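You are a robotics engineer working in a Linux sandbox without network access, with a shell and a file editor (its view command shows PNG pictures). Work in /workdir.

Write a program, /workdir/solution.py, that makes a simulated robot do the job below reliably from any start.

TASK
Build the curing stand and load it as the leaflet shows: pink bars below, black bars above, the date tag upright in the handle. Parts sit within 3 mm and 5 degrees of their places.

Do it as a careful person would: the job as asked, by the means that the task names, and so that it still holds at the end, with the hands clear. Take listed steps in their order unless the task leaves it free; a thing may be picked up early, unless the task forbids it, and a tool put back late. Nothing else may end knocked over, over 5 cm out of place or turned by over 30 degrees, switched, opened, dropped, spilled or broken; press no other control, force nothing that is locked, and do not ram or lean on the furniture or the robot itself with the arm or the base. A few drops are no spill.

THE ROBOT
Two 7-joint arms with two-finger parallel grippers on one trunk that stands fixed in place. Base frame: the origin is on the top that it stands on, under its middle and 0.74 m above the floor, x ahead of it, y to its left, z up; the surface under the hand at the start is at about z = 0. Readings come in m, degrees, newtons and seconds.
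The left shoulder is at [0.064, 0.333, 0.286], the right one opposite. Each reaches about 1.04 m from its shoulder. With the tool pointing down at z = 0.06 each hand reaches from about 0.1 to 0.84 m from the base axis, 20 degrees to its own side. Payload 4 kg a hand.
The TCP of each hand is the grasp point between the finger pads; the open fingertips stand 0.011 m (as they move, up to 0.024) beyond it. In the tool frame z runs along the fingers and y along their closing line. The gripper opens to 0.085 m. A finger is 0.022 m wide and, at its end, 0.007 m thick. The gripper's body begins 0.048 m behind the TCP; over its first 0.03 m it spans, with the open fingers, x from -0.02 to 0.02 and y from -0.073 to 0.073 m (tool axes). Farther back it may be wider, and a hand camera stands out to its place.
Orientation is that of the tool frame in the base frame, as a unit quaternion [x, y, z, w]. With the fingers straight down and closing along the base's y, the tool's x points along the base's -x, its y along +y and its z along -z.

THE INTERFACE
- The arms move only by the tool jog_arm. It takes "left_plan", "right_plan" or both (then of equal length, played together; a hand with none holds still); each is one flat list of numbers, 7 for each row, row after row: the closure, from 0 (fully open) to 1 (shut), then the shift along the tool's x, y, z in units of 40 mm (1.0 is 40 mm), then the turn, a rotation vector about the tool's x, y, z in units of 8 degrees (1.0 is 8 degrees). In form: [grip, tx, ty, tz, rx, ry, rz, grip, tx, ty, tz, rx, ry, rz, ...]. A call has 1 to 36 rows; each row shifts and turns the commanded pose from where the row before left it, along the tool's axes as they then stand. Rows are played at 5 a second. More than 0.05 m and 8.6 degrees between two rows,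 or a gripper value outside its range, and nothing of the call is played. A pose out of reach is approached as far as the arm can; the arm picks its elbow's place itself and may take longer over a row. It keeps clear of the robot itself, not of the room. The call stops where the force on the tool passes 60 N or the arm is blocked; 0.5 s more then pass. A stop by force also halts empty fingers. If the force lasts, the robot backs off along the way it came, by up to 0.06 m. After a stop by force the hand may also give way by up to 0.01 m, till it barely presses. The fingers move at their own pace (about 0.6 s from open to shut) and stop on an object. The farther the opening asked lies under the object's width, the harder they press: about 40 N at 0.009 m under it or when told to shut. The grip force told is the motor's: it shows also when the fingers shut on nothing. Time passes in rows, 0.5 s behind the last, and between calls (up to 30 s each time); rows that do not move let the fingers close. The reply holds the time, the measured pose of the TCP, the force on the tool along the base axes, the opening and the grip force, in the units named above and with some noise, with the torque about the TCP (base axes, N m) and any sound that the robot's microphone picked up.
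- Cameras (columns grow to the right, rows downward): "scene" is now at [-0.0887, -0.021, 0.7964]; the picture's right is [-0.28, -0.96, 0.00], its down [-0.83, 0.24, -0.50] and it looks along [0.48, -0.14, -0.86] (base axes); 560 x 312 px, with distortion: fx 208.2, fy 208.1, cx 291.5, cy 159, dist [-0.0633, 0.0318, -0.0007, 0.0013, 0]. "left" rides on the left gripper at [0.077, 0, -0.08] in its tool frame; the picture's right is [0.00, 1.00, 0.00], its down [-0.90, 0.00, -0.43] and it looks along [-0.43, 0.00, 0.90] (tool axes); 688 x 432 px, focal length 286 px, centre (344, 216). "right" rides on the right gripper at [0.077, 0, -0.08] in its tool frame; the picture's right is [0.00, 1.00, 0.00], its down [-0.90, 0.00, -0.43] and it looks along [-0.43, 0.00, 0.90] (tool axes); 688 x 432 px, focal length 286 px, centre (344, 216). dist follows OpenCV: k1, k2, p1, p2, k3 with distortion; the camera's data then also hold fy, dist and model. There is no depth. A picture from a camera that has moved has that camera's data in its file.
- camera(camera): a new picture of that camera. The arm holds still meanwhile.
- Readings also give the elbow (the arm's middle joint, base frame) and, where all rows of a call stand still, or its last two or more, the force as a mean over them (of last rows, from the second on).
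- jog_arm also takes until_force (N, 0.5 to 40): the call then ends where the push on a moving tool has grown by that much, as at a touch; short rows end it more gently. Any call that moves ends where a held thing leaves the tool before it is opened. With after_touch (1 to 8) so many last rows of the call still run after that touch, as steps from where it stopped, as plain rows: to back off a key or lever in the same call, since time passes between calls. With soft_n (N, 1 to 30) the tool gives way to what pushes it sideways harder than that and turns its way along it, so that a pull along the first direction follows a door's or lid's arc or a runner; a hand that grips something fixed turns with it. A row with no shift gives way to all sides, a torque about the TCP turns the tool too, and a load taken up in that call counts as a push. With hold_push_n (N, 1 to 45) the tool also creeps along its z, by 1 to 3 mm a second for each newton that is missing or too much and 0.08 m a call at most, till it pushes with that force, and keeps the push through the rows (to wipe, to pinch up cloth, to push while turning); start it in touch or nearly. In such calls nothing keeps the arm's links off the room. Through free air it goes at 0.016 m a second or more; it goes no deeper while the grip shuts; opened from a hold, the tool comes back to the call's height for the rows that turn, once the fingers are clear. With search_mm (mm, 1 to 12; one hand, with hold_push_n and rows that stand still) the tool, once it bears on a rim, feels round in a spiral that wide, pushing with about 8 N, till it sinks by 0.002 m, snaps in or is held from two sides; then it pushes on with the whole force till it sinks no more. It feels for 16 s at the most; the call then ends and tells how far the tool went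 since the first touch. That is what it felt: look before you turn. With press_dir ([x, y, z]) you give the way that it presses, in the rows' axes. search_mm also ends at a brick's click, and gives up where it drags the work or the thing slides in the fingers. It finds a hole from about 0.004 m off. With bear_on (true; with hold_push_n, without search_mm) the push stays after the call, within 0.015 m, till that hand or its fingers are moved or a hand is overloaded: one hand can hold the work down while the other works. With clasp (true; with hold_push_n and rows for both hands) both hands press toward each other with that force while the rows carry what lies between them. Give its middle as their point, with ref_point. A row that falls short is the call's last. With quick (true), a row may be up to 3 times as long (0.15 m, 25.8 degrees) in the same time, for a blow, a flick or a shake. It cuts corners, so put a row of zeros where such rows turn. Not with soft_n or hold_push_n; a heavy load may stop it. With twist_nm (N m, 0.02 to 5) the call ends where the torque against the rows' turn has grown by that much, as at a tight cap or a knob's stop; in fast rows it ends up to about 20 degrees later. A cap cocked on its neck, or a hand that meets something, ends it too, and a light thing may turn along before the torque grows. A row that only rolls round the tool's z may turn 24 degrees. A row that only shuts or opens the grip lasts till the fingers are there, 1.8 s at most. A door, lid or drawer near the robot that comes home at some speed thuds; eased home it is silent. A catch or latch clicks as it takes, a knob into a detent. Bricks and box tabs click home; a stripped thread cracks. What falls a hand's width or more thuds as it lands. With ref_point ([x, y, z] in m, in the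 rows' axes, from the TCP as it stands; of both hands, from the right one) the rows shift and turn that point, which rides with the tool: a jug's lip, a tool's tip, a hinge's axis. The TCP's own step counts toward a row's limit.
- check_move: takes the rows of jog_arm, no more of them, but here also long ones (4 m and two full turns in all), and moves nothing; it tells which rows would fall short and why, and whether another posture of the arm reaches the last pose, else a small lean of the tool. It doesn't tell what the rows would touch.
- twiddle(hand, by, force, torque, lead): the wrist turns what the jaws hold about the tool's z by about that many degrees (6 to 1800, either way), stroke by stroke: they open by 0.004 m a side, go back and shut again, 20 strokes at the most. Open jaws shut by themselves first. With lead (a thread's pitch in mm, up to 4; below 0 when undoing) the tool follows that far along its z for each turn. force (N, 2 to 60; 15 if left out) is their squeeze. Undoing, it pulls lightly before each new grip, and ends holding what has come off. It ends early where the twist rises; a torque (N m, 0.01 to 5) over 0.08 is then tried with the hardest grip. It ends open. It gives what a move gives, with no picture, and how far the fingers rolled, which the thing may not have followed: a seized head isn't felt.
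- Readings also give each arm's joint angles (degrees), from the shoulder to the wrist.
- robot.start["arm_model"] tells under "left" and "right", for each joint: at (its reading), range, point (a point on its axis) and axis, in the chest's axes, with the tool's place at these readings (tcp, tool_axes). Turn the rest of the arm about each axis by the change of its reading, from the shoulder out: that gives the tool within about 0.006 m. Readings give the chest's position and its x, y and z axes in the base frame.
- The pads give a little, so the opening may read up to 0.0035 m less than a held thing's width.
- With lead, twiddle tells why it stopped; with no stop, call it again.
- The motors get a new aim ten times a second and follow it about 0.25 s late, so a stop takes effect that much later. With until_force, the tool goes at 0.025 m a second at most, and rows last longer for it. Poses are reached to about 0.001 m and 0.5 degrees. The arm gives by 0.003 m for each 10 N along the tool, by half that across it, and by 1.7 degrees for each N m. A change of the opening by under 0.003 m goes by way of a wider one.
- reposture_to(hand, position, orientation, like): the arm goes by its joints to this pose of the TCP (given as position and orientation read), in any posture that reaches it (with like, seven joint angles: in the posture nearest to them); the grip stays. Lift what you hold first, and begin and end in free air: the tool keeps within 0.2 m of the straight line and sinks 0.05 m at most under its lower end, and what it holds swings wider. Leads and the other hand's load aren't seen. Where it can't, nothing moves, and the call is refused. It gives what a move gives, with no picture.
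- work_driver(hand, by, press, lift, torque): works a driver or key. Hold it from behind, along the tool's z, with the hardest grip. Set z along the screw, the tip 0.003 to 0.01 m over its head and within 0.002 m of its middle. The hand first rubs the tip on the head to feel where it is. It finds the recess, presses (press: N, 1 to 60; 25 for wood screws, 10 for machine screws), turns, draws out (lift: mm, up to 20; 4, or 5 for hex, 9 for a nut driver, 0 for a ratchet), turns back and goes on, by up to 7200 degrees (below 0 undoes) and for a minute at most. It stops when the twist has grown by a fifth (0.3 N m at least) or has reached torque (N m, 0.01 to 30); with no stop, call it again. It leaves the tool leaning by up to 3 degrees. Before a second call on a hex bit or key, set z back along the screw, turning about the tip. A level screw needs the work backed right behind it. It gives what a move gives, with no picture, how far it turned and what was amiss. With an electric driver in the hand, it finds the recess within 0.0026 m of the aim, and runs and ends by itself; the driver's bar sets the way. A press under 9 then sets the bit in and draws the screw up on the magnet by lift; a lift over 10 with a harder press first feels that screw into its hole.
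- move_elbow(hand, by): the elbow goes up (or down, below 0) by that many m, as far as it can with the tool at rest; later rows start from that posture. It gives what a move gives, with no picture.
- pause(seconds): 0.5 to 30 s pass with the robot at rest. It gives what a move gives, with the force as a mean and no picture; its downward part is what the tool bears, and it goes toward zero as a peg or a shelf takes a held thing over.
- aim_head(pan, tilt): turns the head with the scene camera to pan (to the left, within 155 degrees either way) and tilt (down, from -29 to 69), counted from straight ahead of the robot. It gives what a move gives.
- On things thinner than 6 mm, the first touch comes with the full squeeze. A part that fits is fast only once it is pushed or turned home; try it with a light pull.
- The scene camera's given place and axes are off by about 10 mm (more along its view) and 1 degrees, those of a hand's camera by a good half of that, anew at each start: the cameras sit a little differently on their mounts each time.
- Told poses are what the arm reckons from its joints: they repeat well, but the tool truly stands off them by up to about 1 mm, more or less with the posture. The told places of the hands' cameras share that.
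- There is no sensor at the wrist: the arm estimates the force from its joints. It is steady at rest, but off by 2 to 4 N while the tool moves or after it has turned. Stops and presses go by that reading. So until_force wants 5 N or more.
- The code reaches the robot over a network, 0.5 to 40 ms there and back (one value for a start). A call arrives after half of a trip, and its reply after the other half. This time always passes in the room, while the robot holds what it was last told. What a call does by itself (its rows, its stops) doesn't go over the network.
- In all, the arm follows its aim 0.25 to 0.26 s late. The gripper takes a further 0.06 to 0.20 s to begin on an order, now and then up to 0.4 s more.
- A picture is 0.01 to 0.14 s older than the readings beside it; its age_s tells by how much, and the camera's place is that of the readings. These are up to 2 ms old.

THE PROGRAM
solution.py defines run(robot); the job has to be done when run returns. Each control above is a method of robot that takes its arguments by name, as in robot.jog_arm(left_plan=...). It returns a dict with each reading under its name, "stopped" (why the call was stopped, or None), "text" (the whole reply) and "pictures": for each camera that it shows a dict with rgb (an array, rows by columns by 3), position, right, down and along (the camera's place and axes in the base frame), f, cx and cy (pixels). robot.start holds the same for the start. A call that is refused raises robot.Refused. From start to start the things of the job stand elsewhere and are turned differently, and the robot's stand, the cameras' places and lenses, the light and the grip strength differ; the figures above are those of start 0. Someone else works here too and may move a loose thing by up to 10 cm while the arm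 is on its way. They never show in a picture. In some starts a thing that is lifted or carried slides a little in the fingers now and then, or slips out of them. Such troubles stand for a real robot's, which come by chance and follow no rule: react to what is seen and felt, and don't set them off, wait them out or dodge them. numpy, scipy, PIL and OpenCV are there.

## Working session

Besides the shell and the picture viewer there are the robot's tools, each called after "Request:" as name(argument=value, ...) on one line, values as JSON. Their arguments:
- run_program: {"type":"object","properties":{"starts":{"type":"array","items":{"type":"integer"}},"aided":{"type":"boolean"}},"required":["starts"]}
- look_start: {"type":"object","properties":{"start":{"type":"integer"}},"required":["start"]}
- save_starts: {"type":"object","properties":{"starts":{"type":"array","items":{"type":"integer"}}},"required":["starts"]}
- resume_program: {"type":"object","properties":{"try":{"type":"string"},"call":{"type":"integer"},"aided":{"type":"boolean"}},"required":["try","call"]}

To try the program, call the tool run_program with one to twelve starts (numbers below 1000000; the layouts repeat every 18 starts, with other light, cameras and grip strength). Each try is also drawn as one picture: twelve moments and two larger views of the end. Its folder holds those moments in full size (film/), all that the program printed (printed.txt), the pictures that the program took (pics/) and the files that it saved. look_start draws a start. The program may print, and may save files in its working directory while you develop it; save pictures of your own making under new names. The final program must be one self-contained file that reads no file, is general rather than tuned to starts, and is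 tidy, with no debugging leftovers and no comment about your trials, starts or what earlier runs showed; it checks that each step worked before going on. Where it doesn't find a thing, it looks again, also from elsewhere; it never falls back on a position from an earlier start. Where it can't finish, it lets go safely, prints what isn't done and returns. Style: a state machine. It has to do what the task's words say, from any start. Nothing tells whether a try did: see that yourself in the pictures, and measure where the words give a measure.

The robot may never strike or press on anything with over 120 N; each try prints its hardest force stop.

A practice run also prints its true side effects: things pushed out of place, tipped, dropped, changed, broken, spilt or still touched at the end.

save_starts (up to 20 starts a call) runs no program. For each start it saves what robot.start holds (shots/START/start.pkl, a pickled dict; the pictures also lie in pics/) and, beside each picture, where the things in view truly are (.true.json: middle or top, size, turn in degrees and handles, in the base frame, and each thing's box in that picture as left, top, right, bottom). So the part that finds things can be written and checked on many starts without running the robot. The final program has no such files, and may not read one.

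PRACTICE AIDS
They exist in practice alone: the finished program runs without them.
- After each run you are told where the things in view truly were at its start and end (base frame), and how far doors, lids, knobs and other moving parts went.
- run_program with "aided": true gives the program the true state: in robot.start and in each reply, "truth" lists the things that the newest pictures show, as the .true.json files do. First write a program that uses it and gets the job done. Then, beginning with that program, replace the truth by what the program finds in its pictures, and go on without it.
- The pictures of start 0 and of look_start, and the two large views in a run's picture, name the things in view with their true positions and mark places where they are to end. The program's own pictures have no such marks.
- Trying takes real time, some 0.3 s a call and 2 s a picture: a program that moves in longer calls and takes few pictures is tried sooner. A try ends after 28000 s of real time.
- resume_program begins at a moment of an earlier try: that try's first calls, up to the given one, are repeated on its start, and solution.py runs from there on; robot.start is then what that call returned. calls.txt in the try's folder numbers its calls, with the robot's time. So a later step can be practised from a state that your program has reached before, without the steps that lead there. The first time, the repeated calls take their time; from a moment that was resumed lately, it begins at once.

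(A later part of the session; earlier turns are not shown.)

View /workdir/runs/002_start1/pics/000_scene.png

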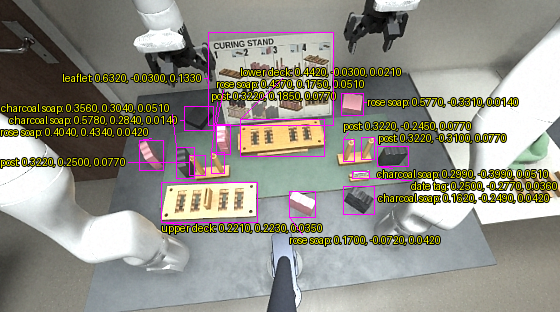

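View /workdir/runs/002_start1/pics/000_left.png

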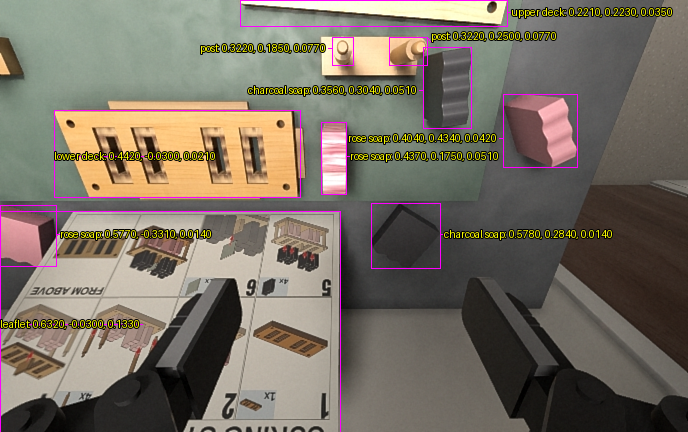

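View /workdir/runs/002_start1/pics/000_right.png

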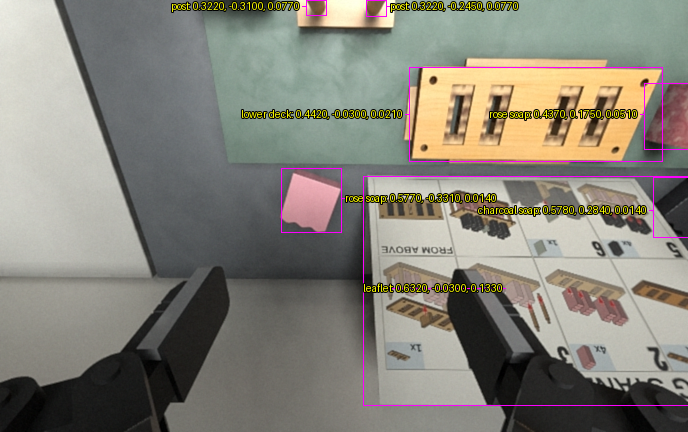

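```bash
cd /workdir; python3 -c "
import json,pickle
for s in range(18):
    d=json.load(open(f'shots/{s}/pics/000_scene.true.json'))
    st=pickle.load(open(f'shots/{s}/start.pkl','rb'))
    print('---',s,st['left_position'],st['right_position'],st['head pan, tilt'],st['chest position'], st['pictures']['scene']['position'])
    for t in d['things']:
        print('  ',t['name'].ljust(14),t['centre'],t['size'],t['yaw'],t['tilt'],t['foot_top_z'],{k:v for k,v in t.items() if k not in ('name','centre','size','yaw','tilt','foot_top_z','box')})
" | head -330; python3 -c "import scipy,cv2,numpy,PIL;print(scipy.__version__,cv2.__version__,numpy.__version__,PIL.__version__)"; python3 -c "import matplotlib" ; python3 -c "import mujoco"
```

```text
--- 0 [0.4587, -0.0415, 0.3618] [0.4767, -0.6102, 0.278] [-16.4, 59.9] [0.0001, 0.0002, 0.2858] [-0.0887 -0.021   0.7964]
   upper deck     [0.232, -0.13, 0.035] [0.3, 0.116, 0.052] -90.0 0 [0.009, 0.062] {}
   post           [0.272, 0.085, 0.077] [0.018, 0.018, 0.132] -90.0 0 [0.011, 0.143] {}
   post           [0.272, 0.15, 0.077] [0.018, 0.018, 0.132] -90.0 0 [0.011, 0.143] {}
   post           [0.272, -0.345, 0.077] [0.018, 0.018, 0.132] -90.0 0 [0.011, 0.143] {}
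   post           [0.272, -0.41, 0.077] [0.018, 0.018, 0.132] -90.0 0 [0.011, 0.143] {}
   rose soap      [0.356, 0.377, 0.042] [0.075, 0.028, 0.083] -85.0 0 [0.0, 0.083] {}
   rose soap      [0.111, -0.183, 0.042] [0.075, 0.028, 0.083] 64.0 0 [0.0, 0.083] {}
   rose soap      [0.334, 0.206, 0.051] [0.075, 0.028, 0.083] 42.0 0 [0.009, 0.092] {}
   rose soap      [0.505, -0.6, 0.014] [0.075, 0.028, 0.083] 40.0 90 [0.0, 0.028] {}
   charcoal soap  [0.193, -0.504, 0.051] [0.075, 0.028, 0.083] -36.0 0 [0.009, 0.092] {}
   charcoal soap  [0.424, 0.219, 0.051] [0.075, 0.028, 0.083] 164.0 0 [0.009, 0.092] {}
   charcoal soap  [0.348, -0.338, 0.051] [0.075, 0.028, 0.083] -130.0 0 [0.009, 0.092] {}
   charcoal soap  [0.226, 0.227, 0.051] [0.075, 0.028, 0.083] -5.0 0 [0.009, 0.092] {}
   date tag       [0.199, -0.377, 0.036] [0.05, 0.004, 0.045] -90.0 0 [0.013, 0.058] {}
   leaflet        [0.582, -0.13, 0.133] [0.42, 0.193, 0.265] -90.0 0 [0.0, 0.265] {}
   lower deck     [0.392, -0.13, 0.021] [0.3, 0.116, 0.024] -90.0 0 [0.009, 0.033] {}
--- 1 [0.4195, 0.1891, 0.344] [0.4659, -0.2793, 0.3611] [-6.6, 60.5] [0.0001, -0.0001, 0.2859] [-0.087  -0.0085  0.7956]
   upper deck     [0.221, 0.223, 0.035] [0.3, 0.116, 0.052] 86.0 0 [0.009, 0.062] {}
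   post           [0.322, 0.185, 0.077] [0.018, 0.018, 0.132] -90.0 0 [0.011, 0.143] {}
   post           [0.322, 0.25, 0.077] [0.018, 0.018, 0.132] -90.0 0 [0.011, 0.143] {}
   post           [0.322, -0.245, 0.077] [0.018, 0.018, 0.132] -90.0 0 [0.011, 0.143] {}
   post           [0.322, -0.31, 0.077] [0.018, 0.018, 0.132] -90.0 0 [0.011, 0.143] {}
   rose soap      [0.437, 0.175, 0.051] [0.075, 0.028, 0.083] 0.0 0 [0.009, 0.092] {}
   rose soap      [0.17, -0.072, 0.042] [0.075, 0.028, 0.083] 56.0 0 [0.0, 0.083] {}
   rose soap      [0.404, 0.434, 0.042] [0.075, 0.028, 0.083] -151.0 0 [0.0, 0.083] {}
   rose soap      [0.577, -0.331, 0.014] [0.075, 0.028, 0.083] 71.0 90 [0.0, 0.028] {}
   charcoal soap  [0.162, -0.249, 0.042] [0.075, 0.028, 0.083] -133.0 0 [0.0, 0.083] {}
   charcoal soap  [0.578, 0.284, 0.014] [0.075, 0.028, 0.083] 58.0 90 [0.0, 0.028] {}
   charcoal soap  [0.299, -0.399, 0.051] [0.075, 0.028, 0.083] 87.0 0 [0.009, 0.092] {}
   charcoal soap  [0.356, 0.304, 0.051] [0.075, 0.028, 0.083] 8.0 0 [0.009, 0.092] {}
   date tag       [0.25, -0.277, 0.036] [0.05, 0.004, 0.045] -90.0 0 [0.013, 0.058] {}
   lower deck     [0.442, -0.03, 0.021] [0.3, 0.116, 0.024] -90.0 0 [0.009, 0.033] {}
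   leaflet        [0.632, -0.03, 0.133] [0.42, 0.193, 0.265] -90.0 0 [0.0, 0.265] {}
--- 2 [0.436, 0.1465, 0.3505] [0.4582, -0.2927, 0.3526] [4.0, 59.8] [0.0, 0.0003, 0.2858] [-0.0857  0.0051  0.7965]
   upper deck     [0.237, 0.059, 0.035] [0.3, 0.116, 0.052] -79.0 0 [0.009, 0.062] {}
   post           [0.322, 0.285, 0.077] [0.018, 0.018, 0.132] -90.0 0 [0.011, 0.143] {}
   post           [0.322, 0.35, 0.077] [0.018, 0.018, 0.132] -90.0 0 [0.011, 0.143] {}
   post           [0.322, -0.145, 0.077] [0.018, 0.018, 0.132] -90.0 0 [0.011, 0.143] {}
   post           [0.322, -0.21, 0.077] [0.018, 0.018, 0.132] -90.0 0 [0.011, 0.143] {}
   rose soap      [0.623, 0.438, 0.042] [0.075, 0.028, 0.083] -142.0 0 [0.0, 0.083] {}
   rose soap      [0.358, -0.367, 0.049] [0.075, 0.028, 0.083] -114.0 12 [0.0, 0.098] {}
   rose soap      [0.345, 0.551, 0.014] [0.075, 0.028, 0.083] -171.0 90 [0.0, 0.028] {}
   rose soap      [0.445, -0.125, 0.051] [0.075, 0.028, 0.083] 29.0 0 [0.009, 0.092] {}
   charcoal soap  [0.164, -0.281, 0.042] [0.075, 0.028, 0.083] -134.0 0 [0.0, 0.083] {}
   charcoal soap  [0.469, 0.415, 0.051] [0.075, 0.028, 0.083] 20.0 0 [0.009, 0.092] {}
   charcoal soap  [0.375, -0.431, 0.042] [0.075, 0.028, 0.083] -180.0 0 [0.0, 0.083] {}
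   charcoal soap  [0.233, 0.35, 0.051] [0.075, 0.028, 0.083] 14.0 0 [0.009, 0.092] {}
   date tag       [0.25, -0.177, 0.036] [0.05, 0.004, 0.045] -90.0 0 [0.013, 0.058] {}
   leaflet        [0.632, 0.07, 0.133] [0.42, 0.193, 0.265] -90.0 0 [0.0, 0.265] {}
   lower deck     [0.442, 0.07, 0.021] [0.3, 0.116, 0.024] -90.0 0 [0.009, 0.033] {}
--- 3 [0.4252, 0.1757, 0.2568] [0.4867, -0.2422, 0.2928] [12.3, 64.2] [0.0001, -0.0001, 0.2858] [-0.0933  0.0145  0.7911]
   upper deck     [0.209, 0.079, 0.035] [0.3, 0.116, 0.052] -138.0 3 [0.0, 0.07] {}
   post           [0.322, 0.285, 0.077] [0.018, 0.018, 0.132] -90.0 0 [0.011, 0.143] {}
   post           [0.322, 0.35, 0.077] [0.018, 0.018, 0.132] -90.0 0 [0.011, 0.143] {}
   post           [0.322, -0.145, 0.077] [0.018, 0.018, 0.132] -90.0 0 [0.011, 0.143] {}
   post           [0.322, -0.21, 0.077] [0.018, 0.018, 0.132] -90.0 0 [0.011, 0.143] {}
   rose soap      [0.367, 0.295, 0.051] [0.075, 0.028, 0.083] -95.0 0 [0.009, 0.092] {}
   rose soap      [0.231, -0.269, 0.051] [0.075, 0.028, 0.083] 13.0 0 [0.009, 0.092] {}
   rose soap      [0.413, 0.432, 0.051] [0.075, 0.028, 0.083] -42.0 0 [0.009, 0.092] {}
   rose soap      [0.408, -0.179, 0.051] [0.075, 0.028, 0.083] 58.0 0 [0.009, 0.092] {}
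   charcoal soap  [0.586, -0.193, 0.014] [0.075, 0.028, 0.083] -78.0 90 [0.0, 0.028] {}
   charcoal soap  [0.24, 0.38, 0.051] [0.075, 0.028, 0.083] 178.0 0 [0.009, 0.092] {}
   charcoal soap  [0.332, -0.32, 0.051] [0.075, 0.028, 0.083] 1.0 0 [0.009, 0.092] {}
   charcoal soap  [0.332, 0.478, 0.051] [0.075, 0.028, 0.083] 101.0 0 [0.009, 0.092] {}
   date tag       [0.25, -0.177, 0.036] [0.05, 0.004, 0.045] -90.0 0 [0.013, 0.058] {}
   lower deck     [0.442, 0.07, 0.021] [0.3, 0.116, 0.024] -90.0 0 [0.009, 0.033] {}
   curing stand board [0.367, 0.07, 0.014] [0.85, 0.3, 0.027] -90.0 0 [0.0, 0.027] {}
--- 4 [0.4418, 0.1272, 0.3068] [0.4766, -0.2619, 0.3122] [2.6, 65.7] [0.0001, -0.0001, 0.2858] [-0.0941  0.003   0.7893]
   upper deck     [0.209, 0.061, 0.035] [0.3, 0.116, 0.052] 53.0 4 [0.0, 0.07] {}
   post           [0.322, 0.285, 0.077] [0.018, 0.018, 0.132] -90.0 0 [0.011, 0.143] {}
   post           [0.322, 0.35, 0.077] [0.018, 0.018, 0.132] -90.0 0 [0.011, 0.143] {}
   post           [0.322, -0.145, 0.077] [0.018, 0.018, 0.132] -90.0 0 [0.011, 0.143] {}
   post           [0.322, -0.21, 0.077] [0.018, 0.018, 0.132] -90.0 0 [0.011, 0.143] {}
   rose soap      [0.259, 0.282, 0.051] [0.075, 0.028, 0.083] -2.0 0 [0.009, 0.092] {}
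   rose soap      [0.341, -0.351, 0.051] [0.075, 0.028, 0.083] 92.0 0 [0.009, 0.092] {}
   rose soap      [0.404, 0.357, 0.051] [0.075, 0.028, 0.083] 20.0 0 [0.009, 0.092] {}
   rose soap      [0.122, -0.196, 0.042] [0.075, 0.028, 0.083] -64.0 0 [0.0, 0.083] {}
   charcoal soap  [0.257, -0.302, 0.051] [0.075, 0.028, 0.083] 107.0 0 [0.009, 0.092] {}
   charcoal soap  [0.242, 0.387, 0.051] [0.075, 0.028, 0.083] -54.0 0 [0.009, 0.092] {}
   charcoal soap  [0.4, -0.297, 0.051] [0.075, 0.028, 0.083] 77.0 0 [0.009, 0.092] {}
   charcoal soap  [0.34, 0.432, 0.051] [0.075, 0.028, 0.083] 14.0 0 [0.009, 0.092] {}
   date tag       [0.25, -0.177, 0.036] [0.05, 0.004, 0.045] -90.0 0 [0.013, 0.058] {}
   lower deck     [0.442, 0.07, 0.021] [0.3, 0.116, 0.024] -90.0 0 [0.009, 0.033] {}
   leaflet        [0.632, 0.07, 0.133] [0.42, 0.193, 0.265] -90.0 0 [0.0, 0.265] {}
--- 5 [0.3693, 0.0721, 0.3396] [0.4613, -0.2877, 0.2755] [4.0, 65.7] [0.0, 0.0001, 0.2859] [-0.0942  0.0046  0.7893]
   upper deck     [0.228, 0.005, 0.035] [0.3, 0.116, 0.052] 85.0 0 [0.009, 0.062] {}
   post           [0.272, 0.235, 0.077] [0.018, 0.018, 0.132] -90.0 0 [0.011, 0.143] {}
   post           [0.272, 0.3, 0.077] [0.018, 0.018, 0.132] -90.0 0 [0.011, 0.143] {}
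   post           [0.272, -0.195, 0.077] [0.018, 0.018, 0.132] -90.0 0 [0.011, 0.143] {}
   post           [0.272, -0.26, 0.077] [0.018, 0.018, 0.132] -90.0 0 [0.011, 0.143] {}
   rose soap      [0.363, 0.39, 0.051] [0.075, 0.028, 0.083] -108.0 0 [0.009, 0.092] {}
   rose soap      [0.24, -0.46, 0.014] [0.075, 0.028, 0.083] -41.0 90 [0.0, 0.028] {}
   rose soap      [0.361, 0.245, 0.051] [0.075, 0.028, 0.083] 58.0 0 [0.009, 0.092] {}
   rose soap      [0.097, -0.228, 0.042] [0.075, 0.028, 0.083] 149.0 0 [0.0, 0.083] {}
   charcoal soap  [0.342, -0.22, 0.051] [0.075, 0.028, 0.083] 86.0 0 [0.009, 0.092] {}
   charcoal soap  [0.253, 0.401, 0.051] [0.075, 0.028, 0.083] -63.0 0 [0.009, 0.092] {}
   charcoal soap  [0.434, -0.37, 0.051] [0.075, 0.028, 0.083] 9.0 0 [0.009, 0.092] {}
   charcoal soap  [0.43, 0.543, 0.042] [0.075, 0.028, 0.083] 95.0 0 [0.0, 0.083] {}
   date tag       [0.2, -0.227, 0.036] [0.05, 0.004, 0.045] -90.0 0 [0.013, 0.058] {}
   lower deck     [0.392, 0.02, 0.021] [0.3, 0.116, 0.024] -90.0 0 [0.009, 0.033] {}
   leaflet        [0.584, 0.02, 0.133] [0.42, 0.193, 0.265] -90.0 0 [0.0, 0.265] {}
--- 6 [0.4574, -0.0483, 0.3619] [0.4569, -0.464, 0.3383] [-3.7, 64.4] [0.0, 0.0001, 0.2858] [-0.0922 -0.0044  0.7908]
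   upper deck     [0.151, -0.024, 0.034] [0.3, 0.116, 0.052] -76.0 5 [0.0, 0.068] {}
   post           [0.272, 0.135, 0.077] [0.018, 0.018, 0.132] -90.0 0 [0.011, 0.143] {}
   post           [0.272, 0.2, 0.077] [0.018, 0.018, 0.132] -90.0 0 [0.011, 0.143] {}
   post           [0.272, -0.295, 0.077] [0.018, 0.018, 0.132] -90.0 0 [0.011, 0.143] {}
   post           [0.272, -0.36, 0.077] [0.018, 0.018, 0.132] -90.0 0 [0.011, 0.143] {}
   rose soap      [0.342, 0.224, 0.051] [0.075, 0.028, 0.083] 165.0 0 [0.009, 0.092] {}
   rose soap      [0.404, -0.486, 0.051] [0.075, 0.028, 0.083] -38.0 0 [0.009, 0.092] {}
   rose soap      [0.304, 0.321, 0.051] [0.075, 0.028, 0.083] 83.0 0 [0.009, 0.092] {}
   rose soap      [0.291, -0.456, 0.051] [0.075, 0.028, 0.083] -128.0 0 [0.009, 0.092] {}
   charcoal soap  [0.442, -0.405, 0.051] [0.075, 0.028, 0.083] -140.0 0 [0.009, 0.092] {}
   charcoal soap  [0.52, 0.382, 0.042] [0.075, 0.028, 0.083] 146.0 0 [0.0, 0.083] {}
   charcoal soap  [0.214, -0.41, 0.051] [0.075, 0.028, 0.083] 67.0 0 [0.009, 0.092] {}
   charcoal soap  [0.529, 0.241, 0.014] [0.075, 0.028, 0.083] 100.0 90 [0.0, 0.028] {}
   date tag       [0.2, -0.328, 0.036] [0.05, 0.004, 0.045] -90.0 0 [0.013, 0.058] {}
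   leaflet        [0.582, -0.08, 0.133] [0.42, 0.193, 0.265] -90.0 0 [0.0, 0.265] {}
   lower deck     [0.392, -0.08, 0.021] [0.3, 0.116, 0.024] -90.0 0 [0.009, 0.033] {}
--- 7 [0.4433, 0.1218, 0.2532] [0.5172, -0.3968, 0.2537] [7.4, 61.8] [-0.0001, -0.0, 0.2858] [-0.0889  0.0092  0.794 ]
   upper deck     [0.24, 0.046, 0.035] [0.3, 0.116, 0.052] -90.0 0 [0.009, 0.062] {}
   post           [0.322, 0.235, 0.077] [0.018, 0.018, 0.132] -90.0 0 [0.011, 0.143] {}
   post           [0.322, 0.3, 0.077] [0.018, 0.018, 0.132] -90.0 0 [0.011, 0.143] {}
   post           [0.322, -0.195, 0.077] [0.018, 0.018, 0.132] -90.0 0 [0.011, 0.143] {}
   post           [0.322, -0.26, 0.077] [0.018, 0.018, 0.132] -90.0 0 [0.011, 0.143] {}
   rose soap      [0.538, 0.523, 0.042] [0.075, 0.028, 0.083] 67.0 0 [0.0, 0.083] {}
   rose soap      [0.318, -0.339, 0.051] [0.075, 0.028, 0.083] 95.0 0 [0.009, 0.092] {}
   rose soap      [0.238, 0.225, 0.051] [0.075, 0.028, 0.083] 179.0 0 [0.009, 0.092] {}
   rose soap      [0.481, -0.266, 0.051] [0.075, 0.028, 0.083] 107.0 0 [0.009, 0.092] {}
   charcoal soap  [0.159, -0.258, 0.014] [0.075, 0.028, 0.083] -77.0 90 [0.0, 0.028] {}
   charcoal soap  [0.261, 0.348, 0.051] [0.075, 0.028, 0.083] -34.0 0 [0.009, 0.092] {}
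   charcoal soap  [0.462, -0.392, 0.051] [0.075, 0.028, 0.083] -46.0 0 [0.009, 0.092] {}
   charcoal soap  [0.446, 0.251, 0.051] [0.075, 0.028, 0.083] -21.0 0 [0.009, 0.092] {}
   date tag       [0.25, -0.227, 0.036] [0.05, 0.004, 0.045] -90.0 0 [0.013, 0.058] {}
   lower deck     [0.442, 0.02, 0.021] [0.3, 0.116, 0.024] -90.0 0 [0.009, 0.033] {}
   leaflet        [0.632, 0.02, 0.133] [0.42, 0.193, 0.265] -90.0 0 [0.0, 0.265] {}
--- 8 [0.4474, 0.1071, 0.3287] [0.5249, -0.4691, 0.2576] [-8.5, 62.6] [-0.0, -0.0, 0.2858] [-0.0902 -0.0104  0.793 ]
   upper deck     [0.202, -0.037, 0.034] [0.3, 0.116, 0.052] 65.0 4 [0.0, 0.069] {}
   post           [0.322, 0.185, 0.077] [0.018, 0.018, 0.132] -90.0 0 [0.011, 0.143] {}
   post           [0.322, 0.25, 0.077] [0.018, 0.018, 0.132] -90.0 0 [0.011, 0.143] {}
   post           [0.322, -0.245, 0.077] [0.018, 0.018, 0.132] -90.0 0 [0.011, 0.143] {}
   post           [0.322, -0.31, 0.077] [0.018, 0.018, 0.132] -90.0 0 [0.011, 0.143] {}
   rose soap      [0.303, 0.359, 0.051] [0.075, 0.028, 0.083] -88.0 0 [0.009, 0.092] {}
   rose soap      [0.285, -0.25, 0.051] [0.075, 0.028, 0.083] -92.0 0 [0.009, 0.092] {}
   rose soap      [0.483, 0.28, 0.051] [0.075, 0.028, 0.083] -177.0 0 [0.009, 0.092] {}
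   rose soap      [0.32, -0.412, 0.051] [0.075, 0.028, 0.083] -161.0 0 [0.009, 0.092] {}
   charcoal soap  [0.509, -0.377, 0.051] [0.075, 0.028, 0.083] 44.0 0 [0.009, 0.092] {}
   charcoal soap  [0.241, 0.165, 0.051] [0.075, 0.028, 0.083] 164.0 0 [0.009, 0.092] {}
   charcoal soap  [0.396, -0.293, 0.051] [0.075, 0.028, 0.083] 10.0 0 [0.009, 0.092] {}
   charcoal soap  [0.391, 0.358, 0.051] [0.075, 0.028, 0.083] 126.0 0 [0.009, 0.092] {}
   date tag       [0.25, -0.277, 0.036] [0.05, 0.004, 0.045] -90.0 0 [0.013, 0.058] {}
   leaflet        [0.632, -0.03, 0.133] [0.42, 0.193, 0.265] -90.0 0 [0.0, 0.265] {}
   lower deck     [0.442, -0.03, 0.021] [0.3, 0.116, 0.024] -90.0 0 [0.009, 0.033] {}
--- 9 [0.5401, 0.0622, 0.3512] [0.4661, -0.4678, 0.3478] [-10.4, 52.7] [-0.0002, -0.0001, 0.2859] [-0.0778 -0.015   0.8064]
   upper deck     [0.282, -0.03, 0.035] [0.3, 0.116, 0.052] -90.0 0 [0.009, 0.062] {}
   post           [0.322, 0.185, 0.077] [0.018, 0.018, 0.132] -90.0 0 [0.011, 0.143] {}
   post           [0.322, 0.25, 0.077] [0.018, 0.018, 0.132] -90.0 0 [0.011, 0.143] {}
   post           [0.322, -0.245, 0.077] [0.018, 0.018, 0.132] -90.0 0 [0.011, 0.143] {}
   post           [0.322, -0.31, 0.077] [0.018, 0.018, 0.132] -90.0 0 [0.011, 0.143] {}
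   rose soap      [0.271, 0.299, 0.051] [0.075, 0.028, 0.083] 103.0 0 [0.009, 0.092] {}
   rose soap      [0.573, -0.459, 0.014] [0.075, 0.028, 0.083] 37.0 90 [0.0, 0.028] {}
   rose soap      [0.234, 0.199, 0.051] [0.075, 0.028, 0.083] 62.0 0 [0.009, 0.092] {}
   rose soap      [0.429, -0.278, 0.051] [0.075, 0.028, 0.083] -10.0 0 [0.009, 0.092] {}
   charcoal soap  [0.147, -0.305, 0.042] [0.075, 0.028, 0.083] 99.0 0 [0.0, 0.083] {}
   charcoal soap  [0.458, 0.318, 0.051] [0.075, 0.028, 0.083] -9.0 0 [0.009, 0.092] {}
   charcoal soap  [0.442, -0.524, 0.042] [0.075, 0.028, 0.083] 24.0 0 [0.0, 0.083] {}
   charcoal soap  [0.337, 0.331, 0.051] [0.075, 0.028, 0.083] 114.0 0 [0.009, 0.092] {}
   date tag       [0.249, -0.277, 0.036] [0.05, 0.004, 0.045] -90.0 0 [0.013, 0.058] {}
   leaflet        [0.632, -0.03, 0.133] [0.42, 0.193, 0.265] -90.0 0 [0.0, 0.265] {}
   lower deck     [0.442, -0.03, 0.021] [0.3, 0.116, 0.024] -90.0 0 [0.009, 0.033] {}
--- 10 [0.4186, 0.1906, 0.2855] [0.4314, -0.158, 0.3248] [1.9, 63.6] [0.0001, -0.0001, 0.2856] [-0.0909  0.0024  0.7918]
   upper deck     [0.13, 0.059, 0.032] [0.3, 0.116, 0.052] 87.0 5 [0.0, 0.064] {}
   post           [0.272, 0.235, 0.077] [0.018, 0.018, 0.132] -90.0 0 [0.011, 0.143] {}
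   post           [0.272, 0.3, 0.077] [0.018, 0.018, 0.132] -90.0 0 [0.011, 0.143] {}
   post           [0.272, -0.195, 0.077] [0.018, 0.018, 0.132] -90.0 0 [0.011, 0.143] {}
   post           [0.272, -0.26, 0.077] [0.018, 0.018, 0.132] -90.0 0 [0.011, 0.143] {}
   rose soap      [0.529, 0.427, 0.042] [0.075, 0.028, 0.083] 118.0 0 [0.0, 0.083] {}
   rose soap      [0.255, -0.09, 0.051] [0.075, 0.028, 0.083] -34.0 0 [0.009, 0.092] {}
   rose soap      [0.444, 0.304, 0.051] [0.075, 0.028, 0.083] -115.0 0 [0.009, 0.092] {}
   rose soap      [0.401, -0.374, 0.051] [0.075, 0.028, 0.083] 117.0 0 [0.009, 0.092] {}
   charcoal soap  [0.524, -0.286, 0.014] [0.075, 0.028, 0.083] -135.0 90 [0.0, 0.028] {}
   charcoal soap  [0.281, 0.074, 0.051] [0.075, 0.028, 0.083] -99.0 0 [0.009, 0.092] {}
   charcoal soap  [0.018, -0.158, 0.042] [0.075, 0.028, 0.083] 25.0 0 [0.0, 0.083] {}
   charcoal soap  [0.27, 0.413, 0.051] [0.075, 0.028, 0.083] -52.0 0 [0.009, 0.092] {}
   date tag       [0.199, -0.227, 0.036] [0.05, 0.004, 0.045] -90.0 0 [0.013, 0.058] {}
   leaflet        [0.582, 0.02, 0.133] [0.42, 0.193, 0.265] -90.0 0 [0.0, 0.265] {}
   lower deck     [0.392, 0.02, 0.021] [0.3, 0.116, 0.024] -90.0 0 [0.009, 0.033] {}
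--- 11 [0.3591, 0.1133, 0.3548] [0.4604, -0.2889, 0.316] [1.1, 61.8] [-0.0001, -0.0001, 0.2857] [-0.0883  0.0014  0.7941]
   upper deck     [0.211, 0.07, 0.035] [0.3, 0.116, 0.052] 68.0 5 [0.0, 0.07] {}
   post           [0.322, 0.285, 0.077] [0.018, 0.018, 0.132] -90.0 0 [0.011, 0.143] {}
   post           [0.322, 0.35, 0.077] [0.018, 0.018, 0.132] -90.0 0 [0.011, 0.143] {}
   post           [0.322, -0.145, 0.077] [0.018, 0.018, 0.132] -90.0 0 [0.011, 0.143] {}
   post           [0.322, -0.21, 0.077] [0.018, 0.018, 0.132] -90.0 0 [0.011, 0.143] {}
   rose soap      [0.285, 0.311, 0.051] [0.075, 0.028, 0.083] 90.0 0 [0.009, 0.092] {}
   rose soap      [0.292, -0.33, 0.051] [0.075, 0.028, 0.083] 175.0 0 [0.009, 0.092] {}
   rose soap      [0.504, 0.328, 0.051] [0.075, 0.028, 0.083] 87.0 0 [0.009, 0.092] {}
   rose soap      [0.266, -0.259, 0.051] [0.075, 0.028, 0.083] 77.0 0 [0.009, 0.092] {}
   charcoal soap  [0.445, -0.405, 0.019] [0.075, 0.028, 0.083] 43.0 94 [0.0, 0.037] {}
   charcoal soap  [0.291, 0.425, 0.051] [0.075, 0.028, 0.083] -148.0 0 [0.009, 0.092] {}
   charcoal soap  [0.581, -0.252, 0.014] [0.075, 0.028, 0.083] 88.0 90 [0.0, 0.028] {}
   charcoal soap  [0.23, 0.34, 0.051] [0.075, 0.028, 0.083] -79.0 0 [0.009, 0.092] {}
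   date tag       [0.25, -0.177, 0.036] [0.05, 0.004, 0.045] -90.0 0 [0.013, 0.058] {}
   lower deck     [0.442, 0.07, 0.021] [0.3, 0.116, 0.024] -90.0 0 [0.009, 0.033] {}
   curing stand board [0.367, 0.07, 0.014] [0.85, 0.3, 0.027] -90.0 0 [0.0, 0.027] {}
--- 12 [0.447, 0.1055, 0.3253] [0.4043, -0.3633, 0.3393] [-0.7, 58.8] [-0.0, 0.0, 0.2858] [-0.0842 -0.0009  0.7978]
   upper deck     [0.254, -0.003, 0.035] [0.3, 0.116, 0.052] 87.0 0 [0.009, 0.062] {}
   post           [0.322, 0.185, 0.077] [0.018, 0.018, 0.132] -90.0 0 [0.011, 0.143] {}
   post           [0.322, 0.25, 0.077] [0.018, 0.018, 0.132] -90.0 0 [0.011, 0.143] {}
   post           [0.322, -0.245, 0.077] [0.018, 0.018, 0.132] -90.0 0 [0.011, 0.143] {}
   post           [0.322, -0.31, 0.077] [0.018, 0.018, 0.132] -90.0 0 [0.011, 0.143] {}
   rose soap      [0.234, 0.239, 0.051] [0.075, 0.028, 0.083] -37.0 0 [0.009, 0.092] {}
   rose soap      [0.437, -0.235, 0.051] [0.075, 0.028, 0.083] 0.0 0 [0.009, 0.092] {}
   rose soap      [0.419, 0.204, 0.051] [0.075, 0.028, 0.083] 169.0 0 [0.009, 0.092] {}
   rose soap      [0.307, -0.392, 0.051] [0.075, 0.028, 0.083] -151.0 0 [0.009, 0.092] {}
   charcoal soap  [0.395, -0.404, 0.051] [0.075, 0.028, 0.083] -94.0 0 [0.009, 0.092] {}
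   charcoal soap  [0.361, 0.29, 0.051] [0.075, 0.028, 0.083] 178.0 0 [0.009, 0.092] {}
   charcoal soap  [0.61, -0.393, 0.042] [0.075, 0.028, 0.083] -91.0 0 [0.0, 0.083] {}
   charcoal soap  [0.401, 0.364, 0.051] [0.075, 0.028, 0.083] 79.0 0 [0.009, 0.092] {}
   date tag       [0.25, -0.277, 0.036] [0.05, 0.004, 0.045] -90.0 0 [0.013, 0.058] {}
   leaflet        [0.632, -0.03, 0.133] [0.42, 0.193, 0.265] -90.0 0 [0.0, 0.265] {}
   lower deck     [0.442, -0.03, 0.021] [0.3, 0.116, 0.024] -90.0 0 [0.009, 0.033] {}
--- 13 [0.5165, 0.1692, 0.261] [0.478, -0.2603, 0.2918] [-1.1, 61.8] [-0.0001, 0.0001, 0.2858] [-0.0883 -0.0014  0.794 ]
   upper deck     [0.232, 0.02, 0.035] [0.3, 0.116, 0.052] -90.0 0 [0.009, 0.062] {}
   post           [0.272, 0.235, 0.077] [0.018, 0.018, 0.132] -90.0 0 [0.011, 0.143] {}
   post           [0.272, 0.3, 0.077] [0.018, 0.018, 0.132] -90.0 0 [0.011, 0.143] {}
   post           [0.272, -0.195, 0.077] [0.018, 0.018, 0.132] -90.0 0 [0.011, 0.143] {}
   post           [0.272, -0.26, 0.077] [0.018, 0.018, 0.132] -90.0 0 [0.011, 0.143] {}
   rose soap      [0.351, 0.288, 0.051] [0.075, 0.028, 0.083] -52.0 0 [0.009, 0.092] {}
   rose soap      [0.121, -0.031, 0.042] [0.075, 0.028, 0.083] -38.0 0 [0.0, 0.083] {}
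   rose soap      [0.537, 0.413, 0.042] [0.075, 0.028, 0.083] -167.0 0 [0.0, 0.083] {}
   rose soap      [0.377, -0.183, 0.051] [0.075, 0.028, 0.083] -60.0 0 [0.009, 0.092] {}
   charcoal soap  [0.545, -0.406, 0.014] [0.075, 0.028, 0.083] 86.0 90 [0.0, 0.028] {}
   charcoal soap  [0.267, 0.383, 0.051] [0.075, 0.028, 0.083] 175.0 0 [0.009, 0.092] {}
   charcoal soap  [0.285, -0.349, 0.051] [0.075, 0.028, 0.083] -29.0 0 [0.009, 0.092] {}
   charcoal soap  [0.423, 0.37, 0.051] [0.075, 0.028, 0.083] 179.0 0 [0.009, 0.092] {}
   date tag       [0.2, -0.227, 0.036] [0.05, 0.004, 0.045] -90.0 0 [0.013, 0.058] {}
   leaflet        [0.583, 0.039, 0.133] [0.42, 0.193, 0.265] -91.0 0 [0.0, 0.265] {}
   lower deck     [0.392, 0.02, 0.021] [0.3, 0.116, 0.024] -90.0 0 [0.009, 0.033] {}
--- 14 [0.4375, 0.1423, 0.302] [0.4829, -0.3324, 0.2631] [15.0, 68.4] [0.0002, -0.0001, 0.2857] [-0.1002  0.0159  0.7863]
   upper deck     [0.282, 0.02, 0.035] [0.3, 0.116, 0.052] -90.0 0 [0.009, 0.062] {}
   post           [0.322, 0.235, 0.077] [0.018, 0.018, 0.132] -90.0 0 [0.011, 0.143] {}
   post           [0.322, 0.3, 0.077] [0.018, 0.018, 0.132] -90.0 0 [0.011, 0.143] {}
   post           [0.322, -0.195, 0.077] [0.018, 0.018, 0.132] -90.0 0 [0.011, 0.143] {}
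   post           [0.322, -0.26, 0.077] [0.018, 0.018, 0.132] -90.0 0 [0.011, 0.143] {}
   rose soap      [0.513, 0.267, 0.051] [0.075, 0.028, 0.083] 171.0 0 [0.009, 0.092] {}
   rose soap      [0.488, -0.447, 0.042] [0.075, 0.028, 0.083] -88.0 0 [0.0, 0.083] {}
   rose soap      [0.502, 0.516, 0.042] [0.075, 0.028, 0.083] 148.0 0 [0.0, 0.083] {}
   rose soap      [0.134, -0.117, 0.042] [0.075, 0.028, 0.083] 48.0 0 [0.0, 0.083] {}
   charcoal soap  [0.404, -0.251, 0.051] [0.075, 0.028, 0.083] -24.0 0 [0.009, 0.092] {}
   charcoal soap  [0.256, 0.37, 0.051] [0.075, 0.028, 0.083] 80.0 0 [0.009, 0.092] {}
   charcoal soap  [0.494, -0.3, 0.051] [0.075, 0.028, 0.083] -90.0 0 [0.009, 0.092] {}
   charcoal soap  [0.39, 0.413, 0.051] [0.075, 0.028, 0.083] -152.0 0 [0.009, 0.092] {}
   date tag       [0.25, -0.227, 0.036] [0.05, 0.004, 0.045] -90.0 0 [0.013, 0.058] {}
   lower deck     [0.442, 0.02, 0.021] [0.3, 0.116, 0.024] -90.0 0 [0.009, 0.033] {}
   leaflet        [0.632, 0.02, 0.133] [0.42, 0.193, 0.265] -90.0 0 [0.0, 0.265] {}
--- 15 [0.4932, 0.2279, 0.256] [0.4241, -0.1772, 0.3241] [16.8, 59.3] [-0.0, 0.0, 0.2858] [-0.0881  0.0217  0.7972]
   upper deck     [0.236, 0.015, 0.035] [0.3, 0.116, 0.052] 88.0 0 [0.009, 0.062] {}
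   post           [0.322, 0.285, 0.077] [0.018, 0.018, 0.132] -90.0 0 [0.011, 0.143] {}
   post           [0.322, 0.35, 0.077] [0.018, 0.018, 0.132] -90.0 0 [0.011, 0.143] {}
   post           [0.322, -0.145, 0.077] [0.018, 0.018, 0.132] -90.0 0 [0.011, 0.143] {}
   post           [0.322, -0.21, 0.077] [0.018, 0.018, 0.132] -90.0 0 [0.011, 0.143] {}
   rose soap      [0.559, 0.586, 0.042] [0.075, 0.028, 0.083] 104.0 0 [0.0, 0.083] {}
   rose soap      [0.539, -0.239, 0.042] [0.075, 0.028, 0.083] 86.0 0 [0.0, 0.083] {}
   rose soap      [0.476, 0.268, 0.051] [0.075, 0.028, 0.083] 167.0 0 [0.009, 0.092] {}
   rose soap      [0.105, -0.199, 0.042] [0.075, 0.028, 0.083] 131.0 0 [0.0, 0.083] {}
   charcoal soap  [0.427, -0.216, 0.051] [0.075, 0.028, 0.083] 128.0 0 [0.009, 0.092] {}
   charcoal soap  [0.227, 0.327, 0.051] [0.075, 0.028, 0.083] -123.0 0 [0.009, 0.092] {}
   charcoal soap  [0.361, -0.346, 0.051] [0.075, 0.028, 0.083] 115.0 0 [0.009, 0.092] {}
   charcoal soap  [0.358, 0.468, 0.051] [0.075, 0.028, 0.083] -99.0 0 [0.009, 0.092] {}
   date tag       [0.25, -0.177, 0.036] [0.05, 0.004, 0.045] -90.0 0 [0.013, 0.058] {}
   leaflet        [0.632, 0.07, 0.133] [0.42, 0.193, 0.265] -90.0 0 [0.0, 0.265] {}
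   lower deck     [0.442, 0.07, 0.021] [0.3, 0.116, 0.024] -90.0 0 [0.009, 0.033] {}
--- 16 [0.5404, 0.0621, 0.2917] [0.457, -0.295, 0.2723] [5.3, 50.1] [0.0001, -0.0002, 0.2857] [-0.0738  0.008   0.8103]
   upper deck     [0.306, 0.003, 0.035] [0.3, 0.116, 0.052] 88.0 0 [0.009, 0.062] {}
   post           [0.322, 0.235, 0.077] [0.018, 0.018, 0.132] -90.0 0 [0.011, 0.143] {}
   post           [0.322, 0.3, 0.077] [0.018, 0.018, 0.132] -90.0 0 [0.011, 0.143] {}
   post           [0.322, -0.195, 0.077] [0.018, 0.018, 0.132] -90.0 0 [0.011, 0.143] {}
   post           [0.322, -0.26, 0.077] [0.018, 0.018, 0.132] -90.0 0 [0.011, 0.143] {}
   rose soap      [0.282, 0.37, 0.051] [0.075, 0.028, 0.083] 1.0 0 [0.009, 0.092] {}
   rose soap      [0.372, -0.468, 0.042] [0.075, 0.028, 0.083] -132.0 0 [0.0, 0.083] {}
   rose soap      [0.445, 0.326, 0.051] [0.075, 0.028, 0.083] -132.0 0 [0.009, 0.092] {}
   rose soap      [0.304, -0.322, 0.051] [0.075, 0.028, 0.083] 27.0 0 [0.009, 0.092] {}
   charcoal soap  [0.47, -0.29, 0.051] [0.075, 0.028, 0.083] -155.0 0 [0.009, 0.092] {}
   charcoal soap  [0.334, 0.527, 0.042] [0.075, 0.028, 0.083] 113.0 0 [0.0, 0.083] {}
   charcoal soap  [0.585, -0.348, 0.014] [0.075, 0.028, 0.083] -72.0 90 [0.0, 0.028] {}
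   charcoal soap  [0.58, 0.351, 0.014] [0.075, 0.028, 0.083] 80.0 90 [0.0, 0.028] {}
   date tag       [0.25, -0.227, 0.036] [0.05, 0.004, 0.045] -90.0 0 [0.013, 0.058] {}
   leaflet        [0.632, 0.02, 0.133] [0.42, 0.193, 0.265] -90.0 0 [0.0, 0.265] {}
   lower deck     [0.442, 0.02, 0.021] [0.3, 0.116, 0.024] -90.0 0 [0.009, 0.033] {}
--- 17 [0.4725, 0.2683, 0.3095] [0.4296, -0.1649, 0.2776] [8.0, 62.4] [-0.0, -0.0001, 0.2859] [-0.0898  0.0099  0.7932]
   upper deck     [0.21, 0.082, 0.035] [0.3, 0.116, 0.052] 139.0 3 [0.0, 0.07] {}
   post           [0.322, 0.285, 0.077] [0.018, 0.018, 0.132] -90.0 0 [0.011, 0.143] {}
   post           [0.322, 0.35, 0.077] [0.018, 0.018, 0.132] -90.0 0 [0.011, 0.143] {}
   post           [0.322, -0.145, 0.077] [0.018, 0.018, 0.132] -90.0 0 [0.011, 0.143] {}
   post           [0.322, -0.21, 0.077] [0.018, 0.018, 0.132] -90.0 0 [0.011, 0.143] {}
   rose soap      [0.279, 0.447, 0.051] [0.075, 0.028, 0.083] 92.0 0 [0.009, 0.092] {}
   rose soap      [0.23, -0.12, 0.051] [0.075, 0.028, 0.083] -6.0 0 [0.009, 0.092] {}
   rose soap      [0.38, 0.377, 0.051] [0.075, 0.028, 0.083] -111.0 0 [0.009, 0.092] {}
   rose soap      [0.342, -0.285, 0.051] [0.075, 0.028, 0.083] -166.0 0 [0.009, 0.092] {}
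   charcoal soap  [0.453, -0.321, 0.051] [0.075, 0.028, 0.083] -150.0 0 [0.009, 0.092] {}
   charcoal soap  [0.572, 0.389, 0.014] [0.075, 0.028, 0.083] 55.0 90 [0.0, 0.028] {}
   charcoal soap  [0.09, -0.149, 0.042] [0.075, 0.028, 0.083] 101.0 0 [0.0, 0.083] {}
   charcoal soap  [0.425, 0.49, 0.051] [0.075, 0.028, 0.083] 102.0 0 [0.009, 0.092] {}
   date tag       [0.25, -0.177, 0.036] [0.05, 0.004, 0.045] -90.0 0 [0.013, 0.058] {}
   leaflet        [0.632, 0.072, 0.133] [0.42, 0.193, 0.265] -90.0 0 [0.0, 0.265] {}
   lower deck     [0.442, 0.07, 0.021] [0.3, 0.116, 0.024] -90.0 0 [0.009, 0.033] {}
1.16.1 4.12.0 2.3.5 12.3.0Traceback (most recent call last):
  File "<string>", line 1, in <module>
    import matplotlib
ModuleNotFoundError: No module named 'matplotlib'
```

```bash
cd /workdir; python3 -c "
from PIL import Image
for k in range(2):
    im=Image.new('RGB',(560*3,312*3))
    for i in range(9):
        s=k*9+i
        im.paste(Image.open(f'shots/{s}/pics/000_scene.png'),(560*(i%3),312*(i//3)))
    im.save(f'pics/scenes{k}.png')
"
```

```text
(no output)
```

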